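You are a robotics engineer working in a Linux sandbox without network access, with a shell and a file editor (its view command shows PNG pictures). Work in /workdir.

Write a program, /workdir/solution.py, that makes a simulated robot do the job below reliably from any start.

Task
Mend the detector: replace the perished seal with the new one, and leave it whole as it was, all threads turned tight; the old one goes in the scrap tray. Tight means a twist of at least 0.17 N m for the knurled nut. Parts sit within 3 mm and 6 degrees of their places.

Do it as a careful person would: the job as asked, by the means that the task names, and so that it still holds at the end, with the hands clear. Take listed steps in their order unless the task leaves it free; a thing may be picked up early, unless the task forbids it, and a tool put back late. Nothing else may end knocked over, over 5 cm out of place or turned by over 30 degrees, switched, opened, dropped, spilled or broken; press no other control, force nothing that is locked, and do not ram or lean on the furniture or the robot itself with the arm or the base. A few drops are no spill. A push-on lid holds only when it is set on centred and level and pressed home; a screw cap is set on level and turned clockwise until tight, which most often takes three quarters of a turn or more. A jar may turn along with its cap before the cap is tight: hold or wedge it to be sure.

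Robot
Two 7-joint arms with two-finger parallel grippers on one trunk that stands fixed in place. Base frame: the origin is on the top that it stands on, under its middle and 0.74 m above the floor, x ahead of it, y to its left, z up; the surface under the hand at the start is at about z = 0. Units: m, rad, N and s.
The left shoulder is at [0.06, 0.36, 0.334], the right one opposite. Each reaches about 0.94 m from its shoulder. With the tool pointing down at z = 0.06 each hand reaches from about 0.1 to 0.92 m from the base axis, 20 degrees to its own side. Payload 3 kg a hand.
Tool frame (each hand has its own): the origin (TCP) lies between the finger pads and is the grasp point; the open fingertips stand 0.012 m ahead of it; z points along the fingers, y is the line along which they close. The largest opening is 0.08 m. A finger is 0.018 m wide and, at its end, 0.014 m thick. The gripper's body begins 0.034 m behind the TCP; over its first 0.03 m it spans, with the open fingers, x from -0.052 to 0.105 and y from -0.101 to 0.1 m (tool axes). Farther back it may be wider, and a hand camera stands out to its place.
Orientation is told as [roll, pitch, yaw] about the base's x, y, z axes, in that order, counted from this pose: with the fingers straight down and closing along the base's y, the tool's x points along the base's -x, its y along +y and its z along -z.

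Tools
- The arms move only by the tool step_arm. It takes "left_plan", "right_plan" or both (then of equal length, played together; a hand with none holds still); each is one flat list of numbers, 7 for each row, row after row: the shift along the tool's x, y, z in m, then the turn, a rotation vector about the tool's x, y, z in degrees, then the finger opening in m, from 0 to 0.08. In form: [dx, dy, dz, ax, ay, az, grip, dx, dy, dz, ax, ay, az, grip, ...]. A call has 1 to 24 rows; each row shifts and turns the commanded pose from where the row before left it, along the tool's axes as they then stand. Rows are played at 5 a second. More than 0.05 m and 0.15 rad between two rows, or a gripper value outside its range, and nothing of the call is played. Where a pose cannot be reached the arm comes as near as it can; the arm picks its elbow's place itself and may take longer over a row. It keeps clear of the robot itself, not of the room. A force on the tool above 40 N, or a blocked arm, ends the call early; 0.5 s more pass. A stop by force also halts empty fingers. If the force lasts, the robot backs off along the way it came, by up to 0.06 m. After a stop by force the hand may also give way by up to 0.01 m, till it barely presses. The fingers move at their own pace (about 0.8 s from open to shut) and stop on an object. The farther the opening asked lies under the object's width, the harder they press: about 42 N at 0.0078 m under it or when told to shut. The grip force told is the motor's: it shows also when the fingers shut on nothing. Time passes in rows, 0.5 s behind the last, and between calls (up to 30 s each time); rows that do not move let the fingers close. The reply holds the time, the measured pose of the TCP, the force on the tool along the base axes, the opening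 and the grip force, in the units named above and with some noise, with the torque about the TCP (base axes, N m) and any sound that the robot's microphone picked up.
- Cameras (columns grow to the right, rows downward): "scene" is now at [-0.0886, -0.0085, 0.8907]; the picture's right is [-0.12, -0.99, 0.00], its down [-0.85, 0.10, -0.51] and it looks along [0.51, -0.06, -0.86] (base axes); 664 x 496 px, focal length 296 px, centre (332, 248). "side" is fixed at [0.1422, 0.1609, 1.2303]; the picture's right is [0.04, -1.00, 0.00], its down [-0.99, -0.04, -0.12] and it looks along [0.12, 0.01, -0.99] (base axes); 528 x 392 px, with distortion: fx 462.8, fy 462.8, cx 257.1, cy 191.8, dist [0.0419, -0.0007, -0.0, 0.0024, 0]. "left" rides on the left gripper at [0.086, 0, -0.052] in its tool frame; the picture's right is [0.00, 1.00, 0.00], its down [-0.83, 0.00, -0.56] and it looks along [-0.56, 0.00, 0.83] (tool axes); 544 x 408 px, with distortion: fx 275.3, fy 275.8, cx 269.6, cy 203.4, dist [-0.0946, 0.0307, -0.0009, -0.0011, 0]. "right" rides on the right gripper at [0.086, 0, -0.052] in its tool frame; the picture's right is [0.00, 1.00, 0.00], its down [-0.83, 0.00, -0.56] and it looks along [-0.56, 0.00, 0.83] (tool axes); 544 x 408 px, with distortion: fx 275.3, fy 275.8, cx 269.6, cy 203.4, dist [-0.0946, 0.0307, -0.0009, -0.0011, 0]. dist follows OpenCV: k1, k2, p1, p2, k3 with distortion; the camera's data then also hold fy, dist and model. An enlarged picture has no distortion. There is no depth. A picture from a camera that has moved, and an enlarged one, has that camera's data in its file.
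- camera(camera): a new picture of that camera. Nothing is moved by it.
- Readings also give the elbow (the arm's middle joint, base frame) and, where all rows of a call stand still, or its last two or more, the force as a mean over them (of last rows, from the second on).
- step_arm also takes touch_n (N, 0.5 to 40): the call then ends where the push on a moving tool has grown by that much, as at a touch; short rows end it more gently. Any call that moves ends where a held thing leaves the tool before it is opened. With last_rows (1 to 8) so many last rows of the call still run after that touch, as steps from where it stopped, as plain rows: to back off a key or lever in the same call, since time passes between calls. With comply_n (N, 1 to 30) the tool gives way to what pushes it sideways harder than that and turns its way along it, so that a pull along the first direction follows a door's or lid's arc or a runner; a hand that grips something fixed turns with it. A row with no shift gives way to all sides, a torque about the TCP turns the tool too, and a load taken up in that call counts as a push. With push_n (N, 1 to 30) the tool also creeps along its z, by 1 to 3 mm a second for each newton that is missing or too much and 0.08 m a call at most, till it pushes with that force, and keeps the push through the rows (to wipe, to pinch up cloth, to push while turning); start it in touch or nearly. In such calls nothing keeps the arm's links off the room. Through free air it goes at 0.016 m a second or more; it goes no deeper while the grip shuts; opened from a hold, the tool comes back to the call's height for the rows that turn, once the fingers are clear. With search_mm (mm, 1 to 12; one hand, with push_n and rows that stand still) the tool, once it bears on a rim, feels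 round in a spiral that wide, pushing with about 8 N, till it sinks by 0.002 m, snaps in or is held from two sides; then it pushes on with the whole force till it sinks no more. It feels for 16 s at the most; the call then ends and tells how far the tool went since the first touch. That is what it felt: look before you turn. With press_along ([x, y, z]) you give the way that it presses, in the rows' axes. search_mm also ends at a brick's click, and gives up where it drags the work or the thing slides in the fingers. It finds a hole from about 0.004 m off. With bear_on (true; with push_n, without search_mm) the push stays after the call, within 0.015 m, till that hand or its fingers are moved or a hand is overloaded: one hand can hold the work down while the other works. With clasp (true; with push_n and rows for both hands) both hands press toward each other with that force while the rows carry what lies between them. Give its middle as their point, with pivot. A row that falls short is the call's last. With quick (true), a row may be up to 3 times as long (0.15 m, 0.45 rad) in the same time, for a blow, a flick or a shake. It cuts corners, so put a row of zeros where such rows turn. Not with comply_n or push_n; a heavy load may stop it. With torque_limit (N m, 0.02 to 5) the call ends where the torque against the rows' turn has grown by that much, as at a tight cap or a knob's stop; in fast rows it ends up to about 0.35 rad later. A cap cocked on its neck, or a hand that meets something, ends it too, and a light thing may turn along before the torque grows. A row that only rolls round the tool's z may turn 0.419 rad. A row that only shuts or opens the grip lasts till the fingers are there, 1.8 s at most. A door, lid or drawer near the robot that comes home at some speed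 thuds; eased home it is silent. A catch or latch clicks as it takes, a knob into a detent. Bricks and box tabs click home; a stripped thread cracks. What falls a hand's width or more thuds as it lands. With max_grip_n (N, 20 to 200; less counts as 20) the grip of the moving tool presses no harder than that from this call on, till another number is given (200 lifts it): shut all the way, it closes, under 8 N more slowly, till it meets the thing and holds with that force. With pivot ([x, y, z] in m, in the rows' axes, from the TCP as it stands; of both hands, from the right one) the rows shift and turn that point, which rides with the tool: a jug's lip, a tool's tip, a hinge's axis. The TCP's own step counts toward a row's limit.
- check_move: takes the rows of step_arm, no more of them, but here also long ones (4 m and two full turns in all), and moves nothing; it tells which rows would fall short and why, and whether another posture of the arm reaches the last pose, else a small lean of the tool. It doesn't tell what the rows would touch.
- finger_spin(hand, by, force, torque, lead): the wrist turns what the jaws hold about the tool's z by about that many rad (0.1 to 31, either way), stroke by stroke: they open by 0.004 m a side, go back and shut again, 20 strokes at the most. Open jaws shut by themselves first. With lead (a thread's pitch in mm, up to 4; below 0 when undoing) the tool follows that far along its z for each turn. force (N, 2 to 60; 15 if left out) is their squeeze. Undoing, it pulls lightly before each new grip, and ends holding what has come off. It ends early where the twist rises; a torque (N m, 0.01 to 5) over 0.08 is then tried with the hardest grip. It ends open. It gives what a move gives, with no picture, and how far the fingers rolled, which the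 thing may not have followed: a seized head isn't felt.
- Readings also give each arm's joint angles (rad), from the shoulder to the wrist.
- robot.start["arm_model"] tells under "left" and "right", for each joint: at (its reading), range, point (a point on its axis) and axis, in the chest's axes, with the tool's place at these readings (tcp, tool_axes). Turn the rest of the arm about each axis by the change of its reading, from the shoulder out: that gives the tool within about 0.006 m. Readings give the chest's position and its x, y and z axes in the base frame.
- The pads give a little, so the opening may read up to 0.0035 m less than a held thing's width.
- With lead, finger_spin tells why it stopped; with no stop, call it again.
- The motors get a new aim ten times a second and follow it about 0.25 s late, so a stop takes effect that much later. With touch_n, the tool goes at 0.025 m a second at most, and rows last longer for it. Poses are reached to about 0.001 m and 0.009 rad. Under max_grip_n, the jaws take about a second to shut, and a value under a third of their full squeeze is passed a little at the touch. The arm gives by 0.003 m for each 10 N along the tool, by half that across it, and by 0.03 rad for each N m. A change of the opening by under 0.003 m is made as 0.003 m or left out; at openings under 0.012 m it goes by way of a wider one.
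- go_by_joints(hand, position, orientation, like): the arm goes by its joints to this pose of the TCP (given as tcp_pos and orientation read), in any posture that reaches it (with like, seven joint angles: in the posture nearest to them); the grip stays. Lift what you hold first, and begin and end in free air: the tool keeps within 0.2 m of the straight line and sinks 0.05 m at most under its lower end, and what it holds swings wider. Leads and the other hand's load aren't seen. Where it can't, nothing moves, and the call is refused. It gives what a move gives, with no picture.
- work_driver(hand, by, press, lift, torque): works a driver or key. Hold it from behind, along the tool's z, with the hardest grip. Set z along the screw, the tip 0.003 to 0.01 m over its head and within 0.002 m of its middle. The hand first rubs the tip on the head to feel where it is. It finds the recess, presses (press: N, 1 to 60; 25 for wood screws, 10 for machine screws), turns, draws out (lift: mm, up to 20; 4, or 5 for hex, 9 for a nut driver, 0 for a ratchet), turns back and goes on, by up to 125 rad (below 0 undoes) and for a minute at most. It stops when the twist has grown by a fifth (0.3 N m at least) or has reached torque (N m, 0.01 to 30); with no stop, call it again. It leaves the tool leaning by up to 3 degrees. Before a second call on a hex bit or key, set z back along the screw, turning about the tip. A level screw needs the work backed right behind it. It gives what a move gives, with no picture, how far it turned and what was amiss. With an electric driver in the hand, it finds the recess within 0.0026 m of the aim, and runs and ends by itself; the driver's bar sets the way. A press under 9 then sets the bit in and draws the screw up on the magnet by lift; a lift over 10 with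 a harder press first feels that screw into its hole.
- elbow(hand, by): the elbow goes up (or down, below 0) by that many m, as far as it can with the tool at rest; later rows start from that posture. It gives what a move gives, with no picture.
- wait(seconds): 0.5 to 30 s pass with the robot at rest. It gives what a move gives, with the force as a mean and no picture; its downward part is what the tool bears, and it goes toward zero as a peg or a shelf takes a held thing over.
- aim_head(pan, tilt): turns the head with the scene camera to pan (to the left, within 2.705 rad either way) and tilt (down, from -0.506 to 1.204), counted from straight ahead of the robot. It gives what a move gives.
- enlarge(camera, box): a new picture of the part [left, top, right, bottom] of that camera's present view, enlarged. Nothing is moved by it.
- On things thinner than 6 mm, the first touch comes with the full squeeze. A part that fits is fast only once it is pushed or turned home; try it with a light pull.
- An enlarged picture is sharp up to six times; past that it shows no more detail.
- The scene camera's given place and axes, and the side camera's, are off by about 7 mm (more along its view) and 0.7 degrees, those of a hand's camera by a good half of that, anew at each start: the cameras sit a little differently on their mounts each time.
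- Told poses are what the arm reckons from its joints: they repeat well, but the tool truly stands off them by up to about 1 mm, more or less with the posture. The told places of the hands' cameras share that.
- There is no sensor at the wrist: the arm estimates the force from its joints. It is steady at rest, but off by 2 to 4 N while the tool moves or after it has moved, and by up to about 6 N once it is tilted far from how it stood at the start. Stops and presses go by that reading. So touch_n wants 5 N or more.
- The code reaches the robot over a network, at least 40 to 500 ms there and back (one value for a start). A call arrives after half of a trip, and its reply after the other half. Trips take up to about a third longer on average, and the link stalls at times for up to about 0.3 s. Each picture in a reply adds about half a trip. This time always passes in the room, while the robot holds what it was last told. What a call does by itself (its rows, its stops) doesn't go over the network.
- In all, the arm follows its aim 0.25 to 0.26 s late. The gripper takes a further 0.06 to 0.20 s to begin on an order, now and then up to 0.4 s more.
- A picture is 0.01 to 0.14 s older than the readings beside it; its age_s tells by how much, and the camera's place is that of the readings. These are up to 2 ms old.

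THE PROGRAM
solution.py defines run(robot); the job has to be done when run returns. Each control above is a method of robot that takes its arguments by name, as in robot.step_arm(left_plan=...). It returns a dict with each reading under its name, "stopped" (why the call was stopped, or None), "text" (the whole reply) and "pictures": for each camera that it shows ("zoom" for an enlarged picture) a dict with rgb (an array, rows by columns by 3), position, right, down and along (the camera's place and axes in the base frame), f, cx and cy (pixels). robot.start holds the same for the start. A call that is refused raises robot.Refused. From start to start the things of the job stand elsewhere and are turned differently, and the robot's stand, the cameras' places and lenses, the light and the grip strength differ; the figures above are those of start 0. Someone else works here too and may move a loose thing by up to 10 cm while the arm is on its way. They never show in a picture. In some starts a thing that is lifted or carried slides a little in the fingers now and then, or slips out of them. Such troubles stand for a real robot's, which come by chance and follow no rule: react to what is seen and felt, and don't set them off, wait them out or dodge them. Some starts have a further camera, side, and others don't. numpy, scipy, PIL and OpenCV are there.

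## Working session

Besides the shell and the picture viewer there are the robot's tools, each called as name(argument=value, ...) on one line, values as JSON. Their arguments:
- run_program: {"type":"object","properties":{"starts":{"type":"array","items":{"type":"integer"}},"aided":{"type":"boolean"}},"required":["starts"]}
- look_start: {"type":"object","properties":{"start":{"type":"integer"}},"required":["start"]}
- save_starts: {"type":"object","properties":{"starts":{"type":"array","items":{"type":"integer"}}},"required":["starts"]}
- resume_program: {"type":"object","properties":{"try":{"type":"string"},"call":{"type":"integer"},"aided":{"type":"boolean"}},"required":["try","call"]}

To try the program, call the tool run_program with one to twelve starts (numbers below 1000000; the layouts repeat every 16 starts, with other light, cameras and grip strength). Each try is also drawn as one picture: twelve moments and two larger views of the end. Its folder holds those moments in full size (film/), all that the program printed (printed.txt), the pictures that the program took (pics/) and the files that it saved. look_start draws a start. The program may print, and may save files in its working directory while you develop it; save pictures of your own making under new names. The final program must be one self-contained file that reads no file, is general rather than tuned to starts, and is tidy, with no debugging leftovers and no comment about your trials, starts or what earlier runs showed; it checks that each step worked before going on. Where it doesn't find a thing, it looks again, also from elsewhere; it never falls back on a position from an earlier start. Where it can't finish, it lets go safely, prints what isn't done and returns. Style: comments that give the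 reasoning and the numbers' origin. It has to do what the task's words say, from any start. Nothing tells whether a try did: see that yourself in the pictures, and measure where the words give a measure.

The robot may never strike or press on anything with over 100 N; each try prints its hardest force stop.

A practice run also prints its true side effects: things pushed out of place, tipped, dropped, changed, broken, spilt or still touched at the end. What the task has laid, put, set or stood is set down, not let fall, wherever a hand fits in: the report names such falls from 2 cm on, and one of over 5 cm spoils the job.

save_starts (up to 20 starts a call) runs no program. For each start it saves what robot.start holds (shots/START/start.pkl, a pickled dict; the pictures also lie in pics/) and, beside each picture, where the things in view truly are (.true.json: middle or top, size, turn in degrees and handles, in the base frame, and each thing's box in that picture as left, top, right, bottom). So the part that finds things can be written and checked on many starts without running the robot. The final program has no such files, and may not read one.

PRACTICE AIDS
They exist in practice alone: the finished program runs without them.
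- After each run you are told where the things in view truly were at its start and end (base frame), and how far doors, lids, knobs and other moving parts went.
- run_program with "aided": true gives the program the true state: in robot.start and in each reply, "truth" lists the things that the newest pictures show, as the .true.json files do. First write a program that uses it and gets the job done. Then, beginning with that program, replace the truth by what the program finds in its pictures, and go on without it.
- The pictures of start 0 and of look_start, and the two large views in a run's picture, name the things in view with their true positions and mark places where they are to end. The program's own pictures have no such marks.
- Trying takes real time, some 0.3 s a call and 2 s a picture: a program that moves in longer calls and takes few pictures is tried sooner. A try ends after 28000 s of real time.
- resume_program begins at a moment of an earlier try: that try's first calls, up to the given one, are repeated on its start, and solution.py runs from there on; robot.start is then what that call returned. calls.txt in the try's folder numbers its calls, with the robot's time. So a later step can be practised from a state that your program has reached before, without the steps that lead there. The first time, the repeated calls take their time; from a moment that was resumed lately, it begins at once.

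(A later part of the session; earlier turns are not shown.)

View /tmp/m.png

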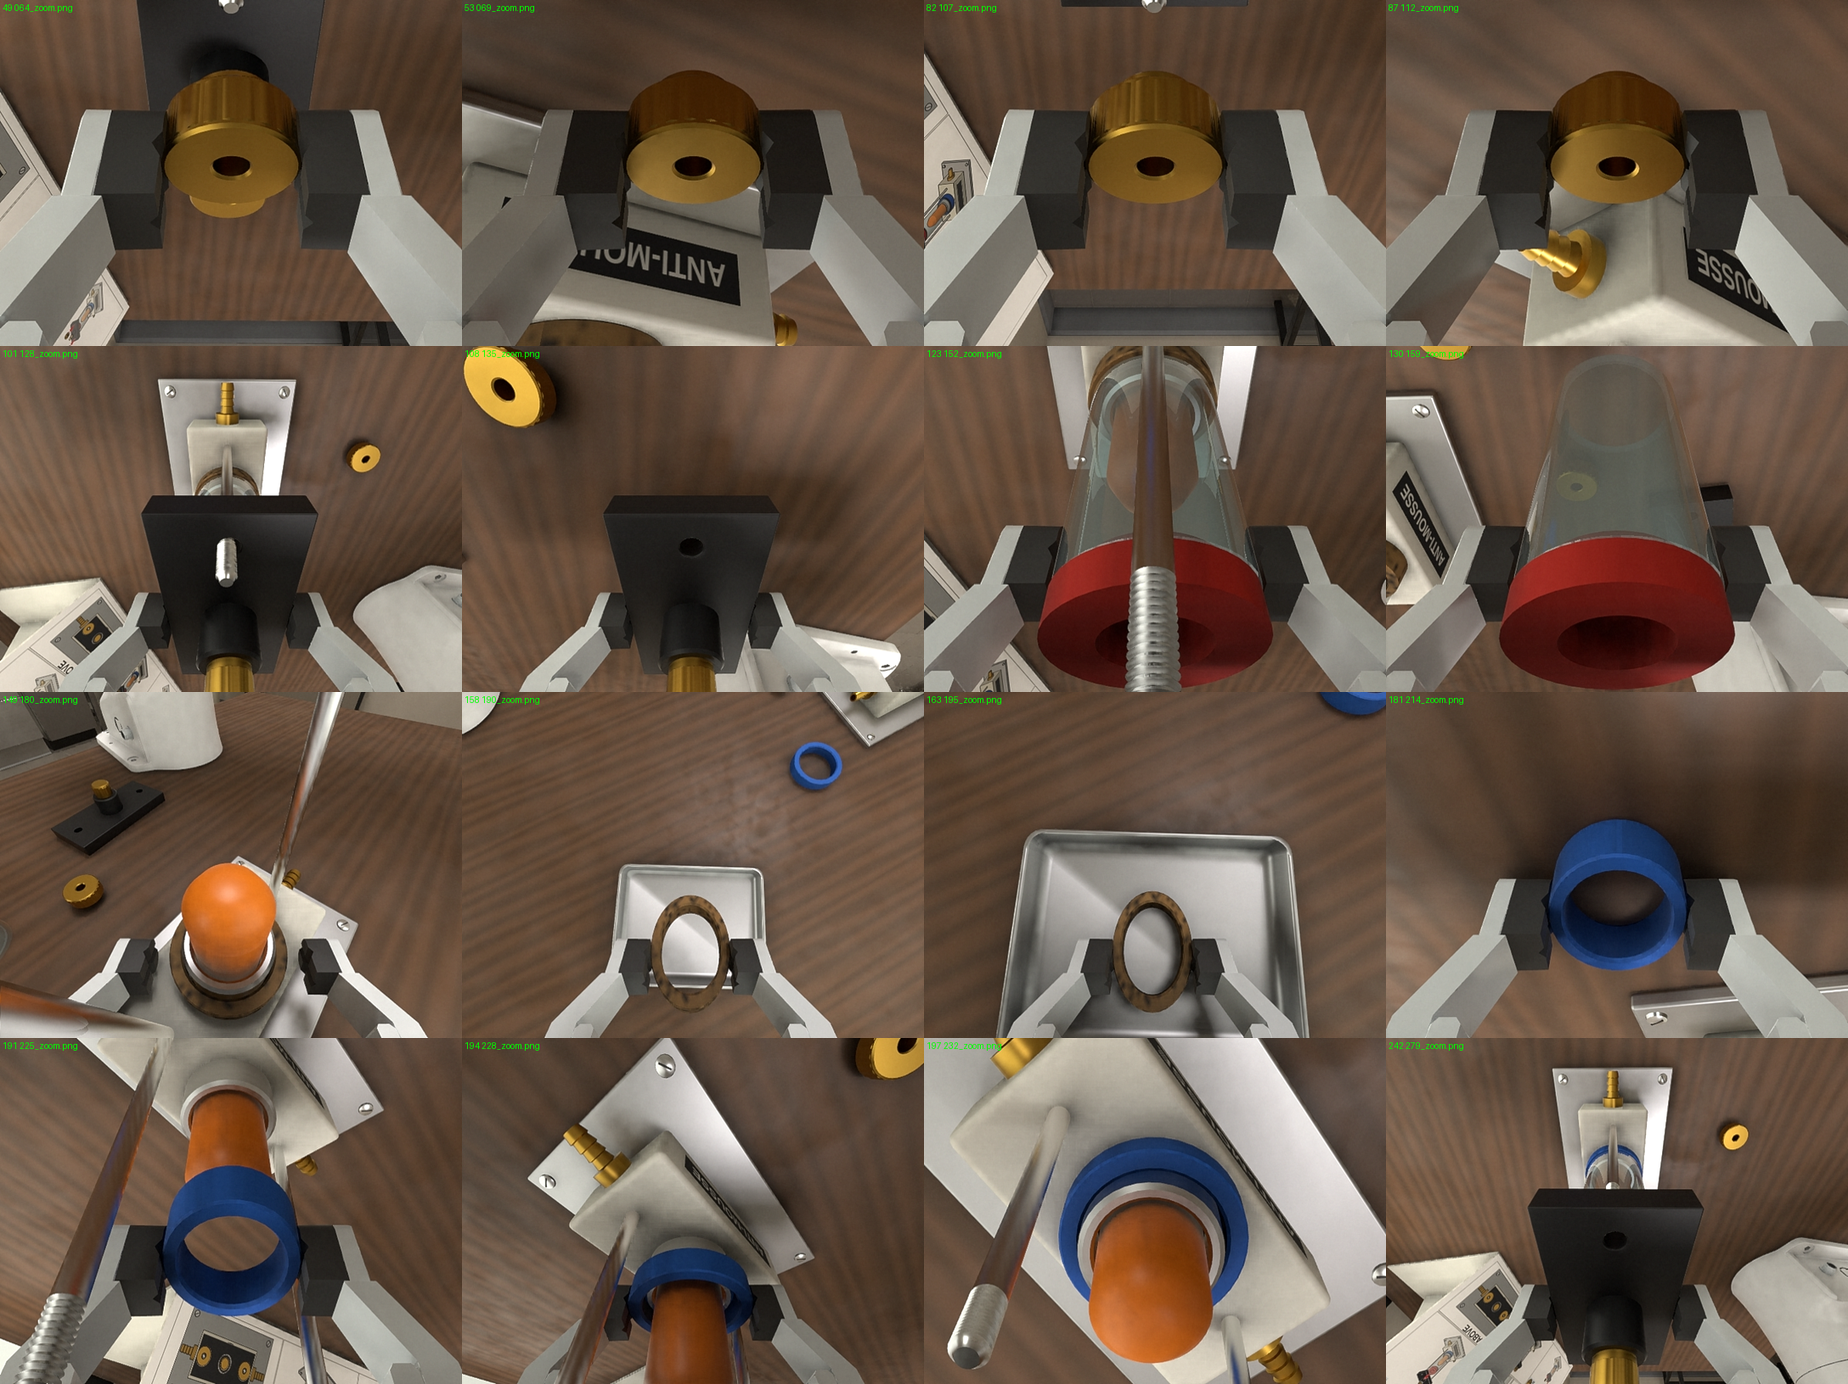

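run_program(starts=[1,2,3,4,5,6,7,9,10,13,14,15], aided=true)

```text
start 1: the program ran to its end; ended at 760 s after 330 calls; force stops 0; side effects: none; picture: runs/030_start1/film.png
truly, at the start (base frame, m): detector float middle [0.235, 0.14, 0.073], turned -90.0 degrees; seal middle [0.188, -0.008, 0.006], turned 86.0 degrees; sight tube middle [0.235, 0.14, 0.094], turned -90.0 degrees; vent head middle [0.235, 0.14, 0.164], turned -90.0 degrees; knurled nut middle [0.235, 0.181, 0.163], turned -90.0 degrees; knurled nut middle [0.235, 0.099, 0.163], turned -90.0 degrees; perished seal middle [0.235, 0.14, 0.048], turned -90.0 degrees; scrap tray top [0.252, -0.234, 0.004], turned -127.0 degrees; leaflet middle [0.501, 0.371, 0.133], turned -82.0 degrees
truly, at the end (base frame, m): detector float middle [0.235, 0.14, 0.073], turned -90.0 degrees; seal middle [0.235, 0.14, 0.048], turned 112.0 degrees; sight tube middle [0.235, 0.14, 0.094], turned -136.0 degrees; vent head middle [0.235, 0.139, 0.164], turned -91.0 degrees; knurled nut middle [0.235, 0.181, 0.163], turned 21.0 degrees; knurled nut middle [0.235, 0.099, 0.163], turned -133.0 degrees; perished seal middle [0.253, -0.236, 0.01], turned -82.0 degrees; scrap tray top [0.252, -0.234, 0.004], turned -127.0 degrees; leaflet middle [0.501, 0.371, 0.133], turned -82.0 degrees

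start 2: the program ran to its end; ended at 363 s after 157 calls; force stops 0; side effects: none; picture: runs/030_start2/film.png
truly, at the start (base frame, m): seal middle [0.247, 0.027, 0.006], turned -32.0 degrees; sight tube middle [0.185, 0.19, 0.094], turned -90.0 degrees; vent head middle [0.185, 0.19, 0.164], turned -90.0 degrees; knurled nut middle [0.185, 0.231, 0.163], turned -90.0 degrees; knurled nut middle [0.185, 0.149, 0.163], turned -90.0 degrees; perished seal middle [0.185, 0.19, 0.048], turned -90.0 degrees; scrap tray top [0.235, -0.208, 0.004], turned -103.0 degrees; leaflet middle [0.391, 0.514, 0.133], turned -89.0 degrees
truly, at the end (base frame, m): detector float middle [0.185, 0.19, 0.073], turned -90.0 degrees; seal middle [0.247, 0.027, 0.006], turned -32.0 degrees; sight tube middle [0.134, -0.009, 0.04], turned -26.0 degrees; top gasket middle [0.134, -0.01, 0.082], turned -28.0 degrees; vent head middle [0.034, 0.19, 0.021], turned -103.0 degrees; knurled nut middle [0.359, 0.067, 0.008], turned -66.0 degrees; knurled nut middle [0.333, 0.116, 0.008], turned -1.0 degrees; perished seal middle [0.236, -0.208, 0.01], turned -58.0 degrees; scrap tray top [0.235, -0.208, 0.004], turned -103.0 degrees; scrap tray middle [0.235, -0.208, 0.011], turned -103.0 degrees; leaflet middle [0.391, 0.514, 0.133], turned -89.0 degrees; door lever middle [0.672, 1.062, 0.281], turned to -0.0 degrees (shut 0.0, open 40.0)
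truly, parts that move: door lever turns from 0 (shut) to 40 (open) degrees: -0 at the start, -0 to -0 on the way, -0 at the end
Not done: a pose was out of reach

start 3: the program ran to its end; ended at 615 s after 285 calls; force stops 0; side effects: fob nut1 is still touched; picture: runs/030_start3/film.png
truly, at the start (base frame, m): detector float middle [0.335, 0.14, 0.073], turned -90.0 degrees; seal middle [0.186, -0.046, 0.006], turned -38.0 degrees; sight tube middle [0.335, 0.14, 0.094], turned -90.0 degrees; vent head middle [0.335, 0.14, 0.164], turned -90.0 degrees; knurled nut middle [0.335, 0.181, 0.163], turned -90.0 degrees; knurled nut middle [0.335, 0.099, 0.163], turned -90.0 degrees; perished seal middle [0.335, 0.14, 0.048], turned -90.0 degrees; scrap tray top [0.31, -0.226, 0.004], turned -92.0 degrees; leaflet middle [0.506, 0.461, 0.133], turned -102.0 degrees; scrap tray middle [0.31, -0.226, 0.011], turned -92.0 degrees
truly, at the end (base frame, m): detector float middle [0.335, 0.14, 0.073], turned -90.0 degrees; seal middle [0.335, 0.14, 0.048], turned 7.0 degrees; sight tube middle [0.335, 0.14, 0.094], turned -90.0 degrees; vent head middle [0.336, 0.14, 0.164], turned -90.0 degrees; knurled nut middle [0.335, 0.181, 0.164], turned -84.0 degrees; knurled nut middle [0.338, 0.099, 0.301], turned 159.0 degrees; perished seal middle [0.313, -0.227, 0.01], turned -47.0 degrees; scrap tray top [0.31, -0.226, 0.004], turned -92.0 degrees; scrap tray middle [0.31, -0.226, 0.011], turned -92.0 degrees
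Not done: a nut does not go onto its stud

start 4: the program ran to its end; ended at 322 s after 140 calls; force stops 0; side effects: fob seal old is still touched; picture: runs/030_start4/film.png
truly, at the start (base frame, m): detector float middle [0.335, 0.14, 0.073], turned -90.0 degrees; seal middle [0.223, -0.002, 0.006], turned 125.0 degrees; sight tube middle [0.335, 0.14, 0.094], turned -90.0 degrees; vent head middle [0.335, 0.14, 0.164], turned -90.0 degrees; knurled nut middle [0.335, 0.181, 0.163], turned -90.0 degrees; knurled nut middle [0.335, 0.099, 0.163], turned -90.0 degrees; perished seal middle [0.335, 0.14, 0.048], turned -90.0 degrees; scrap tray top [0.459, -0.102, 0.004], turned -64.0 degrees; leaflet middle [0.561, 0.325, 0.133], turned -74.0 degrees; scrap tray middle [0.459, -0.102, 0.011], turned -64.0 degrees
truly, at the end (base frame, m): detector float middle [0.335, 0.14, 0.073], turned -90.0 degrees; seal middle [0.223, -0.002, 0.006], turned 125.0 degrees; sight tube middle [0.208, 0.216, 0.04], turned -150.0 degrees; top gasket middle [0.208, 0.216, 0.082], turned -150.0 degrees; vent head middle [0.133, 0.19, 0.021], turned -82.0 degrees; knurled nut middle [0.333, -0.008, 0.008], turned -39.0 degrees; knurled nut middle [0.209, 0.115, 0.008], turned -122.0 degrees; perished seal middle [0.331, 0.143, 0.297], turned -97.0 degrees; scrap tray top [0.459, -0.102, 0.004], turned -64.0 degrees; leaflet middle [0.561, 0.325, 0.133], turned -74.0 degrees; scrap tray middle [0.459, -0.102, 0.011], turned -64.0 degrees
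Not done: the thing in the hand has slipped out

start 5: the program ran to its end; ended at 295 s after 139 calls; force stops 0; side effects: fob seal old is still touched; picture: runs/030_start5/film.png
truly, at the start (base frame, m): detector float middle [0.335, 0.14, 0.073], turned -90.0 degrees; seal middle [0.201, 0.096, 0.006], turned -109.0 degrees; sight tube middle [0.335, 0.14, 0.094], turned -90.0 degrees; vent head middle [0.335, 0.14, 0.164], turned -90.0 degrees; knurled nut middle [0.335, 0.181, 0.163], turned -90.0 degrees; knurled nut middle [0.335, 0.099, 0.163], turned -90.0 degrees; perished seal middle [0.335, 0.14, 0.048], turned -90.0 degrees; scrap tray top [0.238, -0.081, 0.004], turned -129.0 degrees; leaflet middle [0.543, 0.429, 0.133], turned -90.0 degrees
truly, at the end (base frame, m): detector float middle [0.335, 0.14, 0.073], turned -90.0 degrees; seal middle [0.201, 0.096, 0.006], turned -109.0 degrees; sight tube middle [0.21, 0.216, 0.04], turned -59.0 degrees; top gasket middle [0.21, 0.216, 0.082], turned -59.0 degrees; vent head middle [0.535, -0.085, 0.021], turned -105.0 degrees; knurled nut middle [0.41, -0.009, 0.008], turned -85.0 degrees; knurled nut middle [0.459, 0.04, 0.008], turned -22.0 degrees; perished seal middle [0.331, 0.142, 0.3], turned -97.0 degrees; scrap tray top [0.238, -0.081, 0.004], turned -129.0 degrees; scrap tray middle [0.238, -0.081, 0.011], turned -129.0 degrees; leaflet middle [0.543, 0.429, 0.133], turned -90.0 degrees
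Not done: the thing in the hand has slipped out

start 6: the program ran to its end; ended at 309 s after 141 calls; force stops 0; side effects: none; picture: runs/030_start6/film.png
truly, at the start (base frame, m): detector float middle [0.335, 0.14, 0.073], turned -90.0 degrees; seal middle [0.353, -0.003, 0.006], turned -176.0 degrees; sight tube middle [0.335, 0.14, 0.094], turned -90.0 degrees; vent head middle [0.335, 0.14, 0.164], turned -90.0 degrees; knurled nut middle [0.335, 0.181, 0.163], turned -90.0 degrees; knurled nut middle [0.335, 0.099, 0.163], turned -90.0 degrees; perished seal middle [0.335, 0.14, 0.048], turned -90.0 degrees; scrap tray top [0.398, -0.196, 0.004], turned -112.0 degrees; leaflet middle [0.502, 0.358, 0.133], turned -83.0 degrees; scrap tray middle [0.398, -0.196, 0.011], turned -112.0 degrees
truly, at the end (base frame, m): detector float middle [0.335, 0.14, 0.073], turned -90.0 degrees; seal middle [0.353, -0.003, 0.006], turned -176.0 degrees; sight tube middle [0.135, 0.066, 0.04], turned -114.0 degrees; top gasket middle [0.134, 0.066, 0.082], turned -114.0 degrees; vent head middle [0.137, 0.19, 0.021], turned -83.0 degrees; knurled nut middle [0.236, 0.014, 0.008], turned -8.0 degrees; knurled nut middle [0.21, 0.115, 0.008], turned -137.0 degrees; perished seal middle [0.335, 0.14, 0.048], turned -90.0 degrees; scrap tray top [0.398, -0.196, 0.004], turned -112.0 degrees; leaflet middle [0.502, 0.358, 0.133], turned -83.0 degrees
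Not done: the hand met something on the way down to the perished seal

start 7: the program ran to its end; ended at 349 s after 174 calls; force stops 0; side effects: fob seal old is still touched; picture: runs/030_start7/film.png
truly, at the start (base frame, m): detector float middle [0.235, 0.09, 0.073], turned -90.0 degrees; seal middle [0.319, 0.058, 0.006], turned 2.0 degrees; sight tube middle [0.235, 0.09, 0.094], turned -90.0 degrees; vent head middle [0.235, 0.09, 0.164], turned -90.0 degrees; knurled nut middle [0.235, 0.131, 0.163], turned -90.0 degrees; knurled nut middle [0.235, 0.049, 0.163], turned -90.0 degrees; perished seal middle [0.235, 0.09, 0.048], turned -90.0 degrees; scrap tray top [0.356, -0.121, 0.004], turned 94.0 degrees; leaflet middle [0.468, 0.362, 0.133], turned -89.0 degrees
truly, at the end (base frame, m): detector float middle [0.235, 0.09, 0.073], turned -90.0 degrees; seal middle [0.319, 0.058, 0.006], turned 2.0 degrees; sight tube middle [0.134, 0.215, 0.04], turned -81.0 degrees; top gasket middle [0.134, 0.215, 0.082], turned -82.0 degrees; vent head middle [0.084, 0.116, 0.021], turned -78.0 degrees; knurled nut middle [0.134, -0.059, 0.008], turned 8.0 degrees; knurled nut middle [0.209, -0.058, 0.008], turned 98.0 degrees; perished seal middle [0.231, 0.093, 0.299], turned -97.0 degrees; scrap tray top [0.356, -0.121, 0.004], turned 94.0 degrees; door lever middle [0.722, 0.961, 0.281], turned to -0.0 degrees (shut 0.0, open 40.0); scrap tray middle [0.356, -0.121, 0.011], turned 94.0 degrees; leaflet middle [0.468, 0.362, 0.133], turned -89.0 degrees
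truly, parts that move: door lever turns from 0 (shut) to 40 (open) degrees: -0 at the start, -0 to -0 on the way, -0 at the end
Not done: the thing in the hand has slipped out

start 9: the program ran to its end; ended at 254 s after 116 calls; force stops 0; side effects: fob gasket is still touched; picture: runs/030_start9/film.png
truly, at the start (base frame, m): seal middle [0.167, -0.024, 0.006], turned -51.0 degrees; sight tube middle [0.135, 0.14, 0.094], turned -90.0 degrees; vent head middle [0.135, 0.14, 0.164], turned -90.0 degrees; knurled nut middle [0.135, 0.181, 0.163], turned -90.0 degrees; knurled nut middle [0.135, 0.099, 0.163], turned -90.0 degrees; perished seal middle [0.135, 0.14, 0.048], turned -90.0 degrees; scrap tray top [0.166, -0.179, 0.004], turned -68.0 degrees; leaflet middle [0.364, 0.443, 0.133], turned -107.0 degrees
truly, at the end (base frame, m): detector float middle [0.135, 0.14, 0.073], turned -90.0 degrees; seal middle [0.167, -0.024, 0.006], turned -51.0 degrees; sight tube middle [0.135, 0.14, 0.094], turned -90.0 degrees; top gasket middle [0.135, 0.14, 0.296], turned -91.0 degrees; vent head middle [0.385, 0.015, 0.021], turned -86.0 degrees; knurled nut middle [0.261, 0.016, 0.008], turned -47.0 degrees; knurled nut middle [0.286, 0.09, 0.008], turned -24.0 degrees; perished seal middle [0.135, 0.14, 0.048], turned -90.0 degrees; scrap tray top [0.166, -0.179, 0.004], turned -68.0 degrees; leaflet middle [0.364, 0.443, 0.133], turned -107.0 degrees; scrap tray middle [0.166, -0.179, 0.011], turned -68.0 degrees
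Not done: the sight tube is no longer between the fingers

start 10: the program ran to its end; ended at 175 s after 80 calls; force stops 0; side effects: none; picture: runs/030_start10/film.png
truly, at the start (base frame, m): detector float middle [0.335, 0.14, 0.073], turned -90.0 degrees; seal middle [0.436, 0.147, 0.006], turned -113.0 degrees; sight tube middle [0.335, 0.14, 0.094], turned -90.0 degrees; vent head middle [0.335, 0.14, 0.164], turned -90.0 degrees; knurled nut middle [0.335, 0.181, 0.163], turned -90.0 degrees; knurled nut middle [0.335, 0.099, 0.163], turned -90.0 degrees; perished seal middle [0.335, 0.14, 0.048], turned -90.0 degrees; scrap tray top [0.394, -0.249, 0.004], turned -51.0 degrees; leaflet middle [0.606, 0.392, 0.133], turned -94.0 degrees
truly, at the end (base frame, m): detector float middle [0.335, 0.14, 0.073], turned -90.0 degrees; seal middle [0.436, 0.147, 0.006], turned -113.0 degrees; sight tube middle [0.335, 0.14, 0.094], turned -90.0 degrees; vent head middle [0.335, 0.14, 0.164], turned -90.0 degrees; knurled nut middle [0.335, 0.181, 0.163], turned -90.0 degrees; knurled nut middle [0.335, 0.099, 0.169], turned 108.0 degrees; perished seal middle [0.335, 0.14, 0.048], turned -90.0 degrees; scrap tray top [0.394, -0.249, 0.004], turned -51.0 degrees
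Not done: the thing in the hand has slipped out

start 13: the program ran to its end; ended at 706 s after 323 calls; force stops 0; side effects: none; picture: runs/030_start13/film.png
truly, at the start (base frame, m): seal middle [0.299, -0.037, 0.006], turned -156.0 degrees; sight tube middle [0.265, 0.074, 0.094], turned -135.0 degrees; vent head middle [0.265, 0.074, 0.164], turned -135.0 degrees; knurled nut middle [0.294, 0.103, 0.163], turned -135.0 degrees; knurled nut middle [0.236, 0.045, 0.163], turned -135.0 degrees; perished seal middle [0.265, 0.074, 0.048], turned -135.0 degrees; scrap tray top [0.138, -0.086, 0.004], turned -148.0 degrees; leaflet middle [0.614, 0.026, 0.133], turned -135.0 degrees
truly, at the end (base frame, m): seal middle [0.265, 0.074, 0.048], turned 156.0 degrees; sight tube middle [0.266, 0.074, 0.094], turned -151.0 degrees; vent head middle [0.266, 0.073, 0.164], turned -135.0 degrees; knurled nut middle [0.294, 0.103, 0.163], turned -56.0 degrees; knurled nut middle [0.236, 0.045, 0.163], turned -169.0 degrees; perished seal middle [0.14, -0.086, 0.01], turned 167.0 degrees; scrap tray top [0.138, -0.086, 0.004], turned -148.0 degrees; scrap tray middle [0.138, -0.086, 0.011], turned -148.0 degrees; leaflet middle [0.614, 0.026, 0.133], turned -135.0 degrees

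start 14: the program crashed; ended at 341 s after 163 calls; force stops 1, the hardest at 40 N; side effects: none; picture: runs/030_start14/film.png
truly, at the start (base frame, m): detector float middle [0.185, 0.19, 0.073], turned -90.0 degrees; seal middle [0.288, 0.078, 0.006], turned 22.0 degrees; sight tube middle [0.185, 0.19, 0.094], turned -90.0 degrees; vent head middle [0.185, 0.19, 0.164], turned -90.0 degrees; knurled nut middle [0.185, 0.231, 0.163], turned -90.0 degrees; knurled nut middle [0.185, 0.149, 0.163], turned -90.0 degrees; perished seal middle [0.185, 0.19, 0.048], turned -90.0 degrees; scrap tray top [0.161, -0.17, 0.004], turned -126.0 degrees; leaflet middle [0.448, 0.422, 0.133], turned -81.0 degrees
truly, at the end (base frame, m): detector float middle [0.185, 0.19, 0.073], turned -90.0 degrees; seal middle [0.288, 0.078, 0.006], turned 22.0 degrees; sight tube middle [0.137, -0.01, 0.04], turned 2.0 degrees; top gasket middle [0.137, -0.01, 0.082], turned 2.0 degrees; vent head middle [0.036, 0.191, 0.021], turned -103.0 degrees; knurled nut middle [0.361, 0.115, 0.008], turned 36.0 degrees; knurled nut middle [0.187, 0.039, 0.008], turned -4.0 degrees; perished seal middle [0.185, 0.189, 0.048], turned -95.0 degrees; scrap tray top [0.161, -0.17, 0.004], turned -126.0 degrees; leaflet middle [0.448, 0.422, 0.133], turned -81.0 degrees; scrap tray middle [0.161, -0.17, 0.011], turned -126.0 degrees; door lever middle [0.672, 1.062, 0.281], turned to -0.0 degrees (shut 0.0, open 40.0)
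truly, parts that move: door lever turns from 0 (shut) to 40 (open) degrees: -0 at the start, -0 to -0 on the way, -0 at the end
Not done: the thing in the hand has slipped out
Traceback (most recent call last):
  File "solution.py", line 1134, in run
    step()
    ~~~~^^
  File "solution.py", line 1020, in scrap_old_seal
    hand.go(grasp.at(0.09), step=0.004)
    ~~~~~~~^^^^^^^^^^^^^^^^^^^^^^^^^^^^
  File "solution.py", line 495, in go
    return self.play(self.rows(poses, step, 8.0), **({"touch_n": touch} if touch else {}))
           ~~~~~~~~~^^^^^^^^^^^^^^^^^^^^^^^^^^^^^^^^^^^^^^^^^^^^^^^^^^^^^^^^^^^^^^^^^^^^^^
  File "solution.py", line 486, in play
    raise Slipped("the thing in the hand has slipped out")
<run_path>.Slipped: the thing in the hand has slipped out

During handling of the above exception, another exception occurred:

Traceback (most recent call last):
  File "solution.py", line 1194, in run
    try: _run(_Proxy(robot))
         ~~~~^^^^^^^^^^^^^^^
  File "solution.py", line 1141, in run
    job.hand.go(job.hand.pose.at(HIGH))
    ~~~~~~~~~~~^^^^^^^^^^^^^^^^^^^^^^^^
  File "solution.py", line 495, in go
    return self.play(self.rows(poses, step, 8.0), **({"touch_n": touch} if touch else {}))
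           ~~~~~~~~~^^^^^^^^^^^^^^^^^^^^^^^^^^^^^^^^^^^^^^^^^^^^^^^^^^^^^^^^^^^^^^^^^^^^^^
  File "solution.py", line 487, in play
    raise Trouble(stopped or "a pose was out of reach")
<run_path>.Trouble: stopped in row 2 (right hand): the force on the tool passed its limit at 40 N (the readings are from after the stop); the commanded pose is now the measured one

start 15: the program ran to its end; ended at 479 s after 244 calls; force stops 0; side effects: fob nut0 is still touched; picture: runs/030_start15/film.png
truly, at the start (base frame, m): detector float middle [0.335, 0.14, 0.073], turned -90.0 degrees; seal middle [0.139, 0.008, 0.006], turned -134.0 degrees; sight tube middle [0.335, 0.14, 0.094], turned -90.0 degrees; vent head middle [0.335, 0.14, 0.164], turned -90.0 degrees; knurled nut middle [0.335, 0.181, 0.163], turned -90.0 degrees; knurled nut middle [0.335, 0.099, 0.163], turned -90.0 degrees; perished seal middle [0.335, 0.14, 0.048], turned -90.0 degrees; scrap tray top [0.291, -0.192, 0.004], turned -57.0 degrees; leaflet middle [0.507, 0.492, 0.133], turned -72.0 degrees; scrap tray middle [0.291, -0.192, 0.011], turned -57.0 degrees
truly, at the end (base frame, m): detector float middle [0.335, 0.14, 0.073], turned -90.0 degrees; seal middle [0.335, 0.14, 0.048], turned -145.0 degrees; sight tube middle [0.335, 0.14, 0.094], turned -90.0 degrees; vent head middle [0.336, 0.141, 0.164], turned -90.0 degrees; knurled nut middle [0.336, 0.181, 0.301], turned -9.0 degrees; knurled nut middle [0.21, 0.115, 0.008], turned 12.0 degrees; perished seal middle [0.286, -0.183, 0.01], turned -102.0 degrees; scrap tray top [0.291, -0.192, 0.004], turned -57.0 degrees; leaflet middle [0.507, 0.492, 0.133], turned -72.0 degrees
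Not done: a nut does not go onto its stud
```

```bash
cd /workdir && wc -l src/*.py dev/proxy.py && cat src/a_parts.py src/b_seeing.py
```

```text
  148 src/a_parts.py
  207 src/b_seeing.py
  241 src/c_moving.py
  547 src/d_job.py
   53 dev/proxy.py
 1196 total
"""Change the foam detector's seal with the right arm.

Order of work: nuts off, vent head off, sight tube (with its gasket) off, perished seal
into the scrap tray, new seal on, tube on, head on, nuts on and tight.

Lengths are in m and angles in degrees. The parts' sizes were measured on the parts, the
hand's are from the robot's description. Where things are comes from the pictures alone.
"""
from dataclasses import dataclass, field

import cv2
import numpy as np
from scipy.optimize import least_squares
from scipy.spatial.transform import Rotation

UP = np.array([0.0, 0.0, 1.0])
DOWNWARD = np.diag([-1.0, 1.0, -1.0])       # the tool's axes at roll = pitch = yaw = 0


def heading(yaw):
    """The level unit vector at this angle from the base's x."""
    return np.array([np.cos(np.radians(yaw)), np.sin(np.radians(yaw)), 0.0])


def turned(roll=0.0, pitch=0.0, yaw=0.0):
    return Rotation.from_euler("xyz", [roll, pitch, yaw], degrees=True).as_matrix()


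def at_height(place, z):
    return np.array([place[0], place[1], z])


def apart(a, b):
    """The level distance between two places."""
    return float(np.hypot(a[0] - b[0], a[1] - b[1]))


def nearest_angle(angle, to, period=360):
    return angle + period * np.round((to - angle) / period)


def ramp(value, low, high):
    return np.clip((value - low) / (high - low), 0, 1)


# ------------------------------------------------------------------------- the parts

STUD = 0.041                                # each stud's distance from the detector's axis
STUD_TOP = 0.170
FLOAT_TOP = 0.104


def circle(radius, z, x=0.0, side=False, count=48):
    """Edge points as rows of (place, tangent, normal of the face that shows the edge)."""
    out = np.array([heading(a) for a in np.arange(count) * 360 / count])
    return np.stack([radius * out + [x, 0, z], np.cross(UP, out),
                     out if side else 0 * out + UP], axis=1)


def rectangle(length, width, z, side=False, corner=0.002):
    rows = []
    for yaw in (0, 90, 180, 270):
        reach, half = (length / 2, width / 2) if yaw % 180 == 0 else (width / 2, length / 2)
        out, along = heading(yaw), heading(yaw + 90)
        rows += [[reach * out + s * along + z * UP, along, out if side else UP]
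                 for s in np.linspace(corner - half, half - corner, 24)]
    return np.array(rows)


def ring(inner, outer):
    return lambda x, y: (np.hypot(x, y) >= inner) & (np.hypot(x, y) <= outer)


def border(length, width, inner, outer):
    """The strip that lies between two distances outside a rectangle (inside it below 0)."""
    def test(x, y):
        beyond = np.maximum(abs(x) - length / 2, abs(y) - width / 2)
        return (beyond >= inner) & (beyond <= outer)
    return test


@dataclass(frozen=True, eq=False)
class Kind:
    """What a thing looks like and how it is held; its origin is the middle of its foot."""
    radius: float               # of a circle round it
    height: float
    colour: str                 # of its top face
    face_z: float               # that face's height
    face: object                # (x, y) -> where the colour is
    around: object              # (x, y) -> where it is not
    edges: np.ndarray
    round: bool = True
    seat: float = 0.0           # the height of its foot in the whole detector
    hold_z: float = 0.0         # the TCP's height over its foot
    width: float = 0.0          # what the opening reads when it is held
    shut: float = 0.0           # the opening asked to hold it
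    opening: float = 0.0        # the opening that passes it


def _brass_tops(x, y, grow=0.0):
    return (np.hypot(abs(x) - STUD, y) < 0.011 + grow) | (np.hypot(x, y) < 0.007 + grow)


# The fingertips stand 0.012 ahead of the TCP, so hold_z of 0.0145 and more keeps them off
# the face that the part stands on. Rigid parts are asked 5 to 8 mm under their width.
NUT = Kind(0.0125, 0.016, "brass", 0.016, ring(0.005, 0.011), ring(0.021, 0.027),
           np.concatenate([circle(0.0122, 0.016), circle(0.0037, 0.016, count=32)]),
           seat=0.155, hold_z=0.0165, width=0.024, shut=0.019, opening=0.042)
HEAD = Kind(0.060, 0.042, "grey", 0.012,
            lambda x, y: border(0.108, 0.052, -1, -0.003)(x, y) & (np.hypot(x, y) > 0.02),
            border(0.108, 0.052, 0.008, 0.018),
            np.concatenate([rectangle(0.108, 0.052, 0.012), rectangle(0.108, 0.052, 0, True),
                            circle(0.0038, 0.012, STUD, count=16),
                            circle(0.0038, 0.012, -STUD, count=16),
                            circle(0.0078, 0.0415, count=32)]),
            round=False, seat=0.143, hold_z=0.0145, width=0.0515, shut=0.044, opening=0.072)
TUBE = Kind(0.025, 0.089, "red", 0.089, ring(0.014, 0.024), ring(0.036, 0.044),
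            np.concatenate([circle(0.025, 0.089), circle(0.013, 0.089),
                            circle(0.025, 0.080, side=True), circle(0.025, 0, side=True)]),
            seat=0.054, hold_z=0.0745, width=0.0496, shut=0.044, opening=0.072)
_RING_EDGES = np.concatenate([circle(0.027, 0.012), circle(0.021, 0.012),
                              circle(0.027, 0, side=True)])
# A seal squashes to an oval. At these openings it pushes back with 3 N, enough to carry it,
# and its hole stays wide enough to find the float's domed top.
NEW_SEAL = Kind(0.027, 0.012, "blue", 0.012, ring(0.021, 0.027),
                lambda x, y: ring(0, 0.009)(x, y) | ring(0.038, 0.044)(x, y), _RING_EDGES,
                seat=0.042, hold_z=0.0145, width=0.0376, shut=0.038, opening=0.072)
OLD_SEAL = Kind(0.027, 0.012, "tan", 0.012, NEW_SEAL.face, NEW_SEAL.around, _RING_EDGES,
                seat=0.042, hold_z=0.0145, width=0.0363, shut=0.036, opening=0.068)
TRAY = Kind(0.089, 0.022, "grey", 0.018, border(0.140, 0.110, -1, -0.006),
            border(0.140, 0.110, 0.008, 0.022), rectangle(0.140, 0.110, 0.022, corner=0.012),
            round=False)
# The whole detector shows as three brass discs in a row on the black head.
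DETECTOR = Kind(0.060, 0.185, "brass", 0.174, _brass_tops,
                lambda x, y: border(0.108, 0.052, -1, 0.004)(x, y) & ~_brass_tops(x, y, 0.007),
                np.concatenate([circle(r, 0.171, x, count=32) for r in (0.0122, 0.0037)
                                for x in (STUD, -STUD)] + [circle(0.0078, 0.1845, count=32)]),
                round=False)


@dataclass
class Thing:
    name: str
    kind: Kind
    place: np.ndarray = field(default_factory=lambda: np.zeros(3))
    yaw: float = 0.0
    score: float = 0.0          # how well it matched in the picture, 0 to 1


# ---------------------------------------------------------------------------- seeing

def sample(image, pixels):
    """The image's values at an array of (column, row), zero outside it."""
    flat = pixels.reshape(-1, 2).astype(np.float32)
    padded = np.pad(flat, ((0, -len(flat) % 1024), (0, 0))).reshape(-1, 1024, 2)  # remap's limit
    values = cv2.remap(image, padded, None, cv2.INTER_LINEAR)
    return values.reshape(-1, *image.shape[2:])[:len(flat)].reshape(
        pixels.shape[:-1] + image.shape[2:])


def grid(centre, half, cell, z):
    """A level square of points, rows along y and columns along x."""
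    steps = np.arange(-round(half / cell), round(half / cell) + 1) * cell
    x, y = np.meshgrid(centre[0] + steps, centre[1] + steps)
    return np.stack([x, y, np.full_like(x, z)], axis=-1)


class View:
    """One picture without distortion, with its camera."""

    def __init__(self, picture, table=None):
        self.told_axes = Rotation.from_matrix(
            np.array([picture[k] for k in ("right", "down", "along")], float)).as_matrix()
        self.told_place = np.array(picture["position"], float)
        self.focal, self.middle = picture["f"], np.array([picture["cx"], picture["cy"]])
        self.set_mount(np.zeros(6))
        rgb = cv2.GaussianBlur(np.asarray(picture["rgb"], np.float32), (0, 0), 0.8)
        # Ratios of the channels do not change with shade. Edges are judged on a flatter
        # logarithm, since the grain would rule in the dark.
        logs = np.log(rgb + 2)
        self.warm, self.gold = logs[..., 0] - logs[..., 1], logs[..., 1] - logs[..., 2]
        self.light = logs[..., 1]
        self.tones = np.log(rgb + 15)
        self.open = np.ones(rgb.shape[:2], np.float32)      # 0 where the fingers are
        self.table = table                                  # the bare top's warm, gold, light

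    def set_mount(self, mount):
        """Correct the told camera by a shift and a turn (rad), both in its own axes."""
        self.axes = Rotation.from_rotvec(mount[3:]).as_matrix() @ self.told_axes
        self.place = self.told_place + mount[:3] @ self.told_axes

    def pixel(self, points):
        local = (points - self.place) @ self.axes.T
        return self.middle + self.focal * local[..., :2] / np.maximum(local[..., 2:], 1e-3)

    def hide(self, corners):
        hull = cv2.convexHull(np.clip(self.pixel(corners), -4000, 4000).astype(np.int32))
        cv2.fillConvexPoly(self.open, hull, 0.0)

    def learn_table(self):
        """Most of what lies in front of the robot is bare top, so the median is its colour."""
        pixels = self.pixel(grid((0.33, 0), 0.3, 0.01, 0))
        seen = pixels[sample(self.open, pixels) > 0.99]
        self.table = [np.median(sample(m, seen)) for m in (self.warm, self.gold, self.light)]

    def colour(self, name):
        """How surely each pixel has this colour. The bounds leave room for a camera's cast
        (about 0.1 in warm and gold) and for brass that glare has washed out."""
        warm, gold = self.warm - self.table[0], self.gold - self.table[1]
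        blue = ramp(-self.warm - self.gold, 0.3, 0.7)
        not_orange = ramp(self.warm, 0.72, 0.58)
        return {
            "blue": lambda: blue,
            "red": lambda: ramp(self.warm - self.gold, 0.4, 0.7),
            "orange": lambda: ramp(self.gold, 0.5, 0.8) * (1 - not_orange),
            "brass": lambda: ramp(self.gold - self.warm, 0.15, 0.4) * not_orange,
            "tan": lambda: ramp(gold, 0.1, 0.25) * ramp(gold, 0.9, 0.7) * not_orange,
            "grey": lambda: ramp(-warm - gold, 0.1, 0.26) * (1 - blue),
            "table": lambda: (ramp(np.hypot(warm, 0.7 * gold), 0.22, 0.14)
                              * ramp(self.light - self.table[2], 0.85, 0.7)),
        }[name]().astype(np.float32)

    def share(self, name, points):
        """The share of these points, as far as they are in view, that has this colour."""
        pixels = self.pixel(points)
        seen = sample(self.open, pixels)
        return float((sample(self.colour(name), pixels) * seen).sum() / max(seen.sum(), 1))

    def spot(self, kind, near, reach, foot=0.0, count=4):
        """Where within reach the colours suit a thing that stands on this height, best
        first: the picture is redrawn from above at the height of the thing's top face."""
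        cell = min(0.004, kind.radius / 8)
        points = grid(near, reach + kind.radius + 0.03, cell, foot + kind.face_z)
        pixels = self.pixel(points)
        seen = (sample(self.open, pixels) > 0.99).astype(np.float32)
        painted = sample(self.colour(kind.colour), pixels) * seen
        stamp = grid((0, 0), kind.radius + 0.022, cell, 0)
        yaws = [0] if kind.round else np.arange(0, 180, 7.5)
        scores = []
        for yaw in yaws:
            x, y = stamp @ heading(yaw), stamp @ heading(yaw + 90)
            means = []
            for region in (kind.face(x, y), kind.around(x, y)):
                kernel = (region / region.sum()).astype(np.float32)
                means.append(cv2.filter2D(painted, -1, kernel)
                             / np.maximum(cv2.filter2D(seen, -1, kernel), 0.75))
            scores.append(means[0] - means[1])
        best, which = np.max(scores, axis=0), np.argmax(scores, axis=0)
        best[np.linalg.norm(points[..., :2] - near[:2], axis=-1) > reach] = 0
        found = []
        while len(found) < count and best.max() > 0.35:
            at = np.unravel_index(best.argmax(), best.shape)
            found.append(Thing("", kind, at_height(points[at], foot), yaws[which[at]], best[at]))
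            best[np.linalg.norm(points - points[at], axis=-1) < kind.radius * 1.2] = 0
        return found

    def contrast(self, pixels, across, step):
        """How much the tones change over two steps across an edge."""
        change = sample(self.tones, pixels + step * across) - sample(self.tones, pixels - step * across)
        return np.linalg.norm(change, axis=-1)

    def fit(self, edges, place, axes, spans, frame=np.eye(3)):
        """Lay a thing's edges on the picture's, starting from this place and these axes.

        spans tells how far it may lie off along and about the frame's axes (0: not at all).
        Gives the six offsets found and the share of the edges that the picture bears out.
        """
        spans = np.array(spans, float)
        free = np.flatnonzero(spans)

        def posed(offsets, points):
            turn = frame @ Rotation.from_rotvec(offsets[..., 3:], degrees=True).as_matrix() @ frame.T
            return (points @ np.swapaxes(turn @ axes, -1, -2)
                    + (place + offsets[..., :3] @ frame.T)[..., None, :])

        def visible(offsets):
            points, ahead, out = (posed(offsets, edges[:, 0] + e)
                                  for e in (0, 1e-4 * edges[:, 1], edges[:, 2]))
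            pixels = self.pixel(points)
            across = (self.pixel(ahead) - pixels) @ [[0, 1], [-1, 0]]
            across /= np.linalg.norm(across, axis=1, keepdims=True) + 1e-12
            keep = ((np.sum((out - points) * (self.place - points), axis=1) > 0)
                    & (sample(self.open, pixels) > 0.99))
            return edges[keep, 0], pixels[keep], across[keep]

        offsets = np.zeros(6)
        points, pixels, across = visible(offsets)
        if len(points) < 24:
            return offsets, 0.0
        # First try the whole range, in steps that move the edges by 2.5 pixels.
        rates = [np.abs(np.sum((self.pixel(posed(np.eye(6)[i] * spans[i] / 100, points)) - pixels)
                               * across, axis=1)).mean() * 100 for i in free]
        steps = [np.linspace(-1, 1, 1 + 2 * int(np.clip(r / 2.0, 1, 14))) for r in rates]
        trials = np.zeros((np.prod([len(s) for s in steps]), 6))
        trials[:, free] = np.stack(np.meshgrid(*steps), axis=-1).reshape(-1, len(free)) * spans[free]
        strength = self.contrast(self.pixel(posed(trials, points[::2])), across[::2], 2.5)
        offsets = trials[np.mean(strength / (strength + 0.3), axis=1).argmax()]
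        # Then draw each edge point to the nearest strong edge, over an ever shorter way.
        for way in (5.0, 3.0, 2.0):
            points, pixels, across = visible(offsets)
            if len(points) < 24:
                return offsets, 0.0
            slides = np.linspace(-1.5, 1.5, 31) * way
            strength = self.contrast(pixels[:, None] + slides[:, None] * across[:, None],
                                     across[:, None], 1.0)
            best = (strength * np.exp(-0.5 * (slides / way) ** 2)).argmax(axis=1)
            weight = ramp(strength[np.arange(len(best)), best], 0.06, 0.2)

            def misses(values):
                offsets[free] = values * spans[free]
                moved = np.sum((self.pixel(posed(offsets, points)) - pixels) * across, axis=1)
                return np.r_[(moved - slides[best]) * weight, 0.3 * values]

            miss = misses(least_squares(misses, offsets[free] / spans[free], loss="cauchy").x)
        return offsets, float(np.mean(weight * (abs(miss[:len(weight)]) < 1.5 * weight + 1e-9)))

    def refine(self, thing, span=0.008, turn=8.0):
        """The thing as its edges place it, taken to stand level on the same height."""
        offsets, score = self.fit(thing.kind.edges, thing.place, turned(yaw=thing.yaw),
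                                  [span, span, 0, 0, 0, 0 if thing.kind.round else turn])
        return Thing(thing.name, thing.kind, thing.place + offsets[:3], thing.yaw + offsets[5], score)


def calibrate(views, detector):
    """The hand camera's mounting error and the detector's true place, from pictures of the
    two nuts taken from different sides and heights: a camera error turns with the hand,
    the nuts do not. Also gives the misfit in pixels."""
    sightings = []
    for view in views:
        view.set_mount(np.zeros(6))
        rough = view.spot(DETECTOR, detector.place, 0.03, count=1)
        if not rough:
            continue
        whole = view.refine(rough[0], 0.006, 5)
        along = heading(nearest_angle(whole.yaw, detector.yaw, 180))
        for side in (-1, 1):
            nut = view.refine(Thing("", NUT, whole.place + side * STUD * along + NUT.seat * UP), 0.004)
            if nut.score > 0.45:
                sightings.append((view, side, view.pixel(nut.place + NUT.height * UP)))
    if len(sightings) < 8:
        return np.zeros(6), detector, np.inf

    def misses(x):
        out = [x[:3] / 0.008, x[3:6] / 0.014]       # the told spread, 4 mm and 0.4 degrees, as 0.5 px
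        for view, side, pixel in sightings:
            view.set_mount(x[:6])
            top = at_height(x[6:8], NUT.seat + NUT.height) + side * STUD * heading(x[8])
            out.append(view.pixel(top) - pixel)
        return np.concatenate(out)

    best = least_squares(misses, np.r_[np.zeros(6), detector.place[:2], detector.yaw],
                         loss="soft_l1", x_scale=[1e-3] * 8 + [1]).x
    return (best[:6], Thing(detector.name, DETECTOR, at_height(best[6:8], 0), best[8], 1.0),
            float(np.median(abs(misses(best)[6:]))))
```

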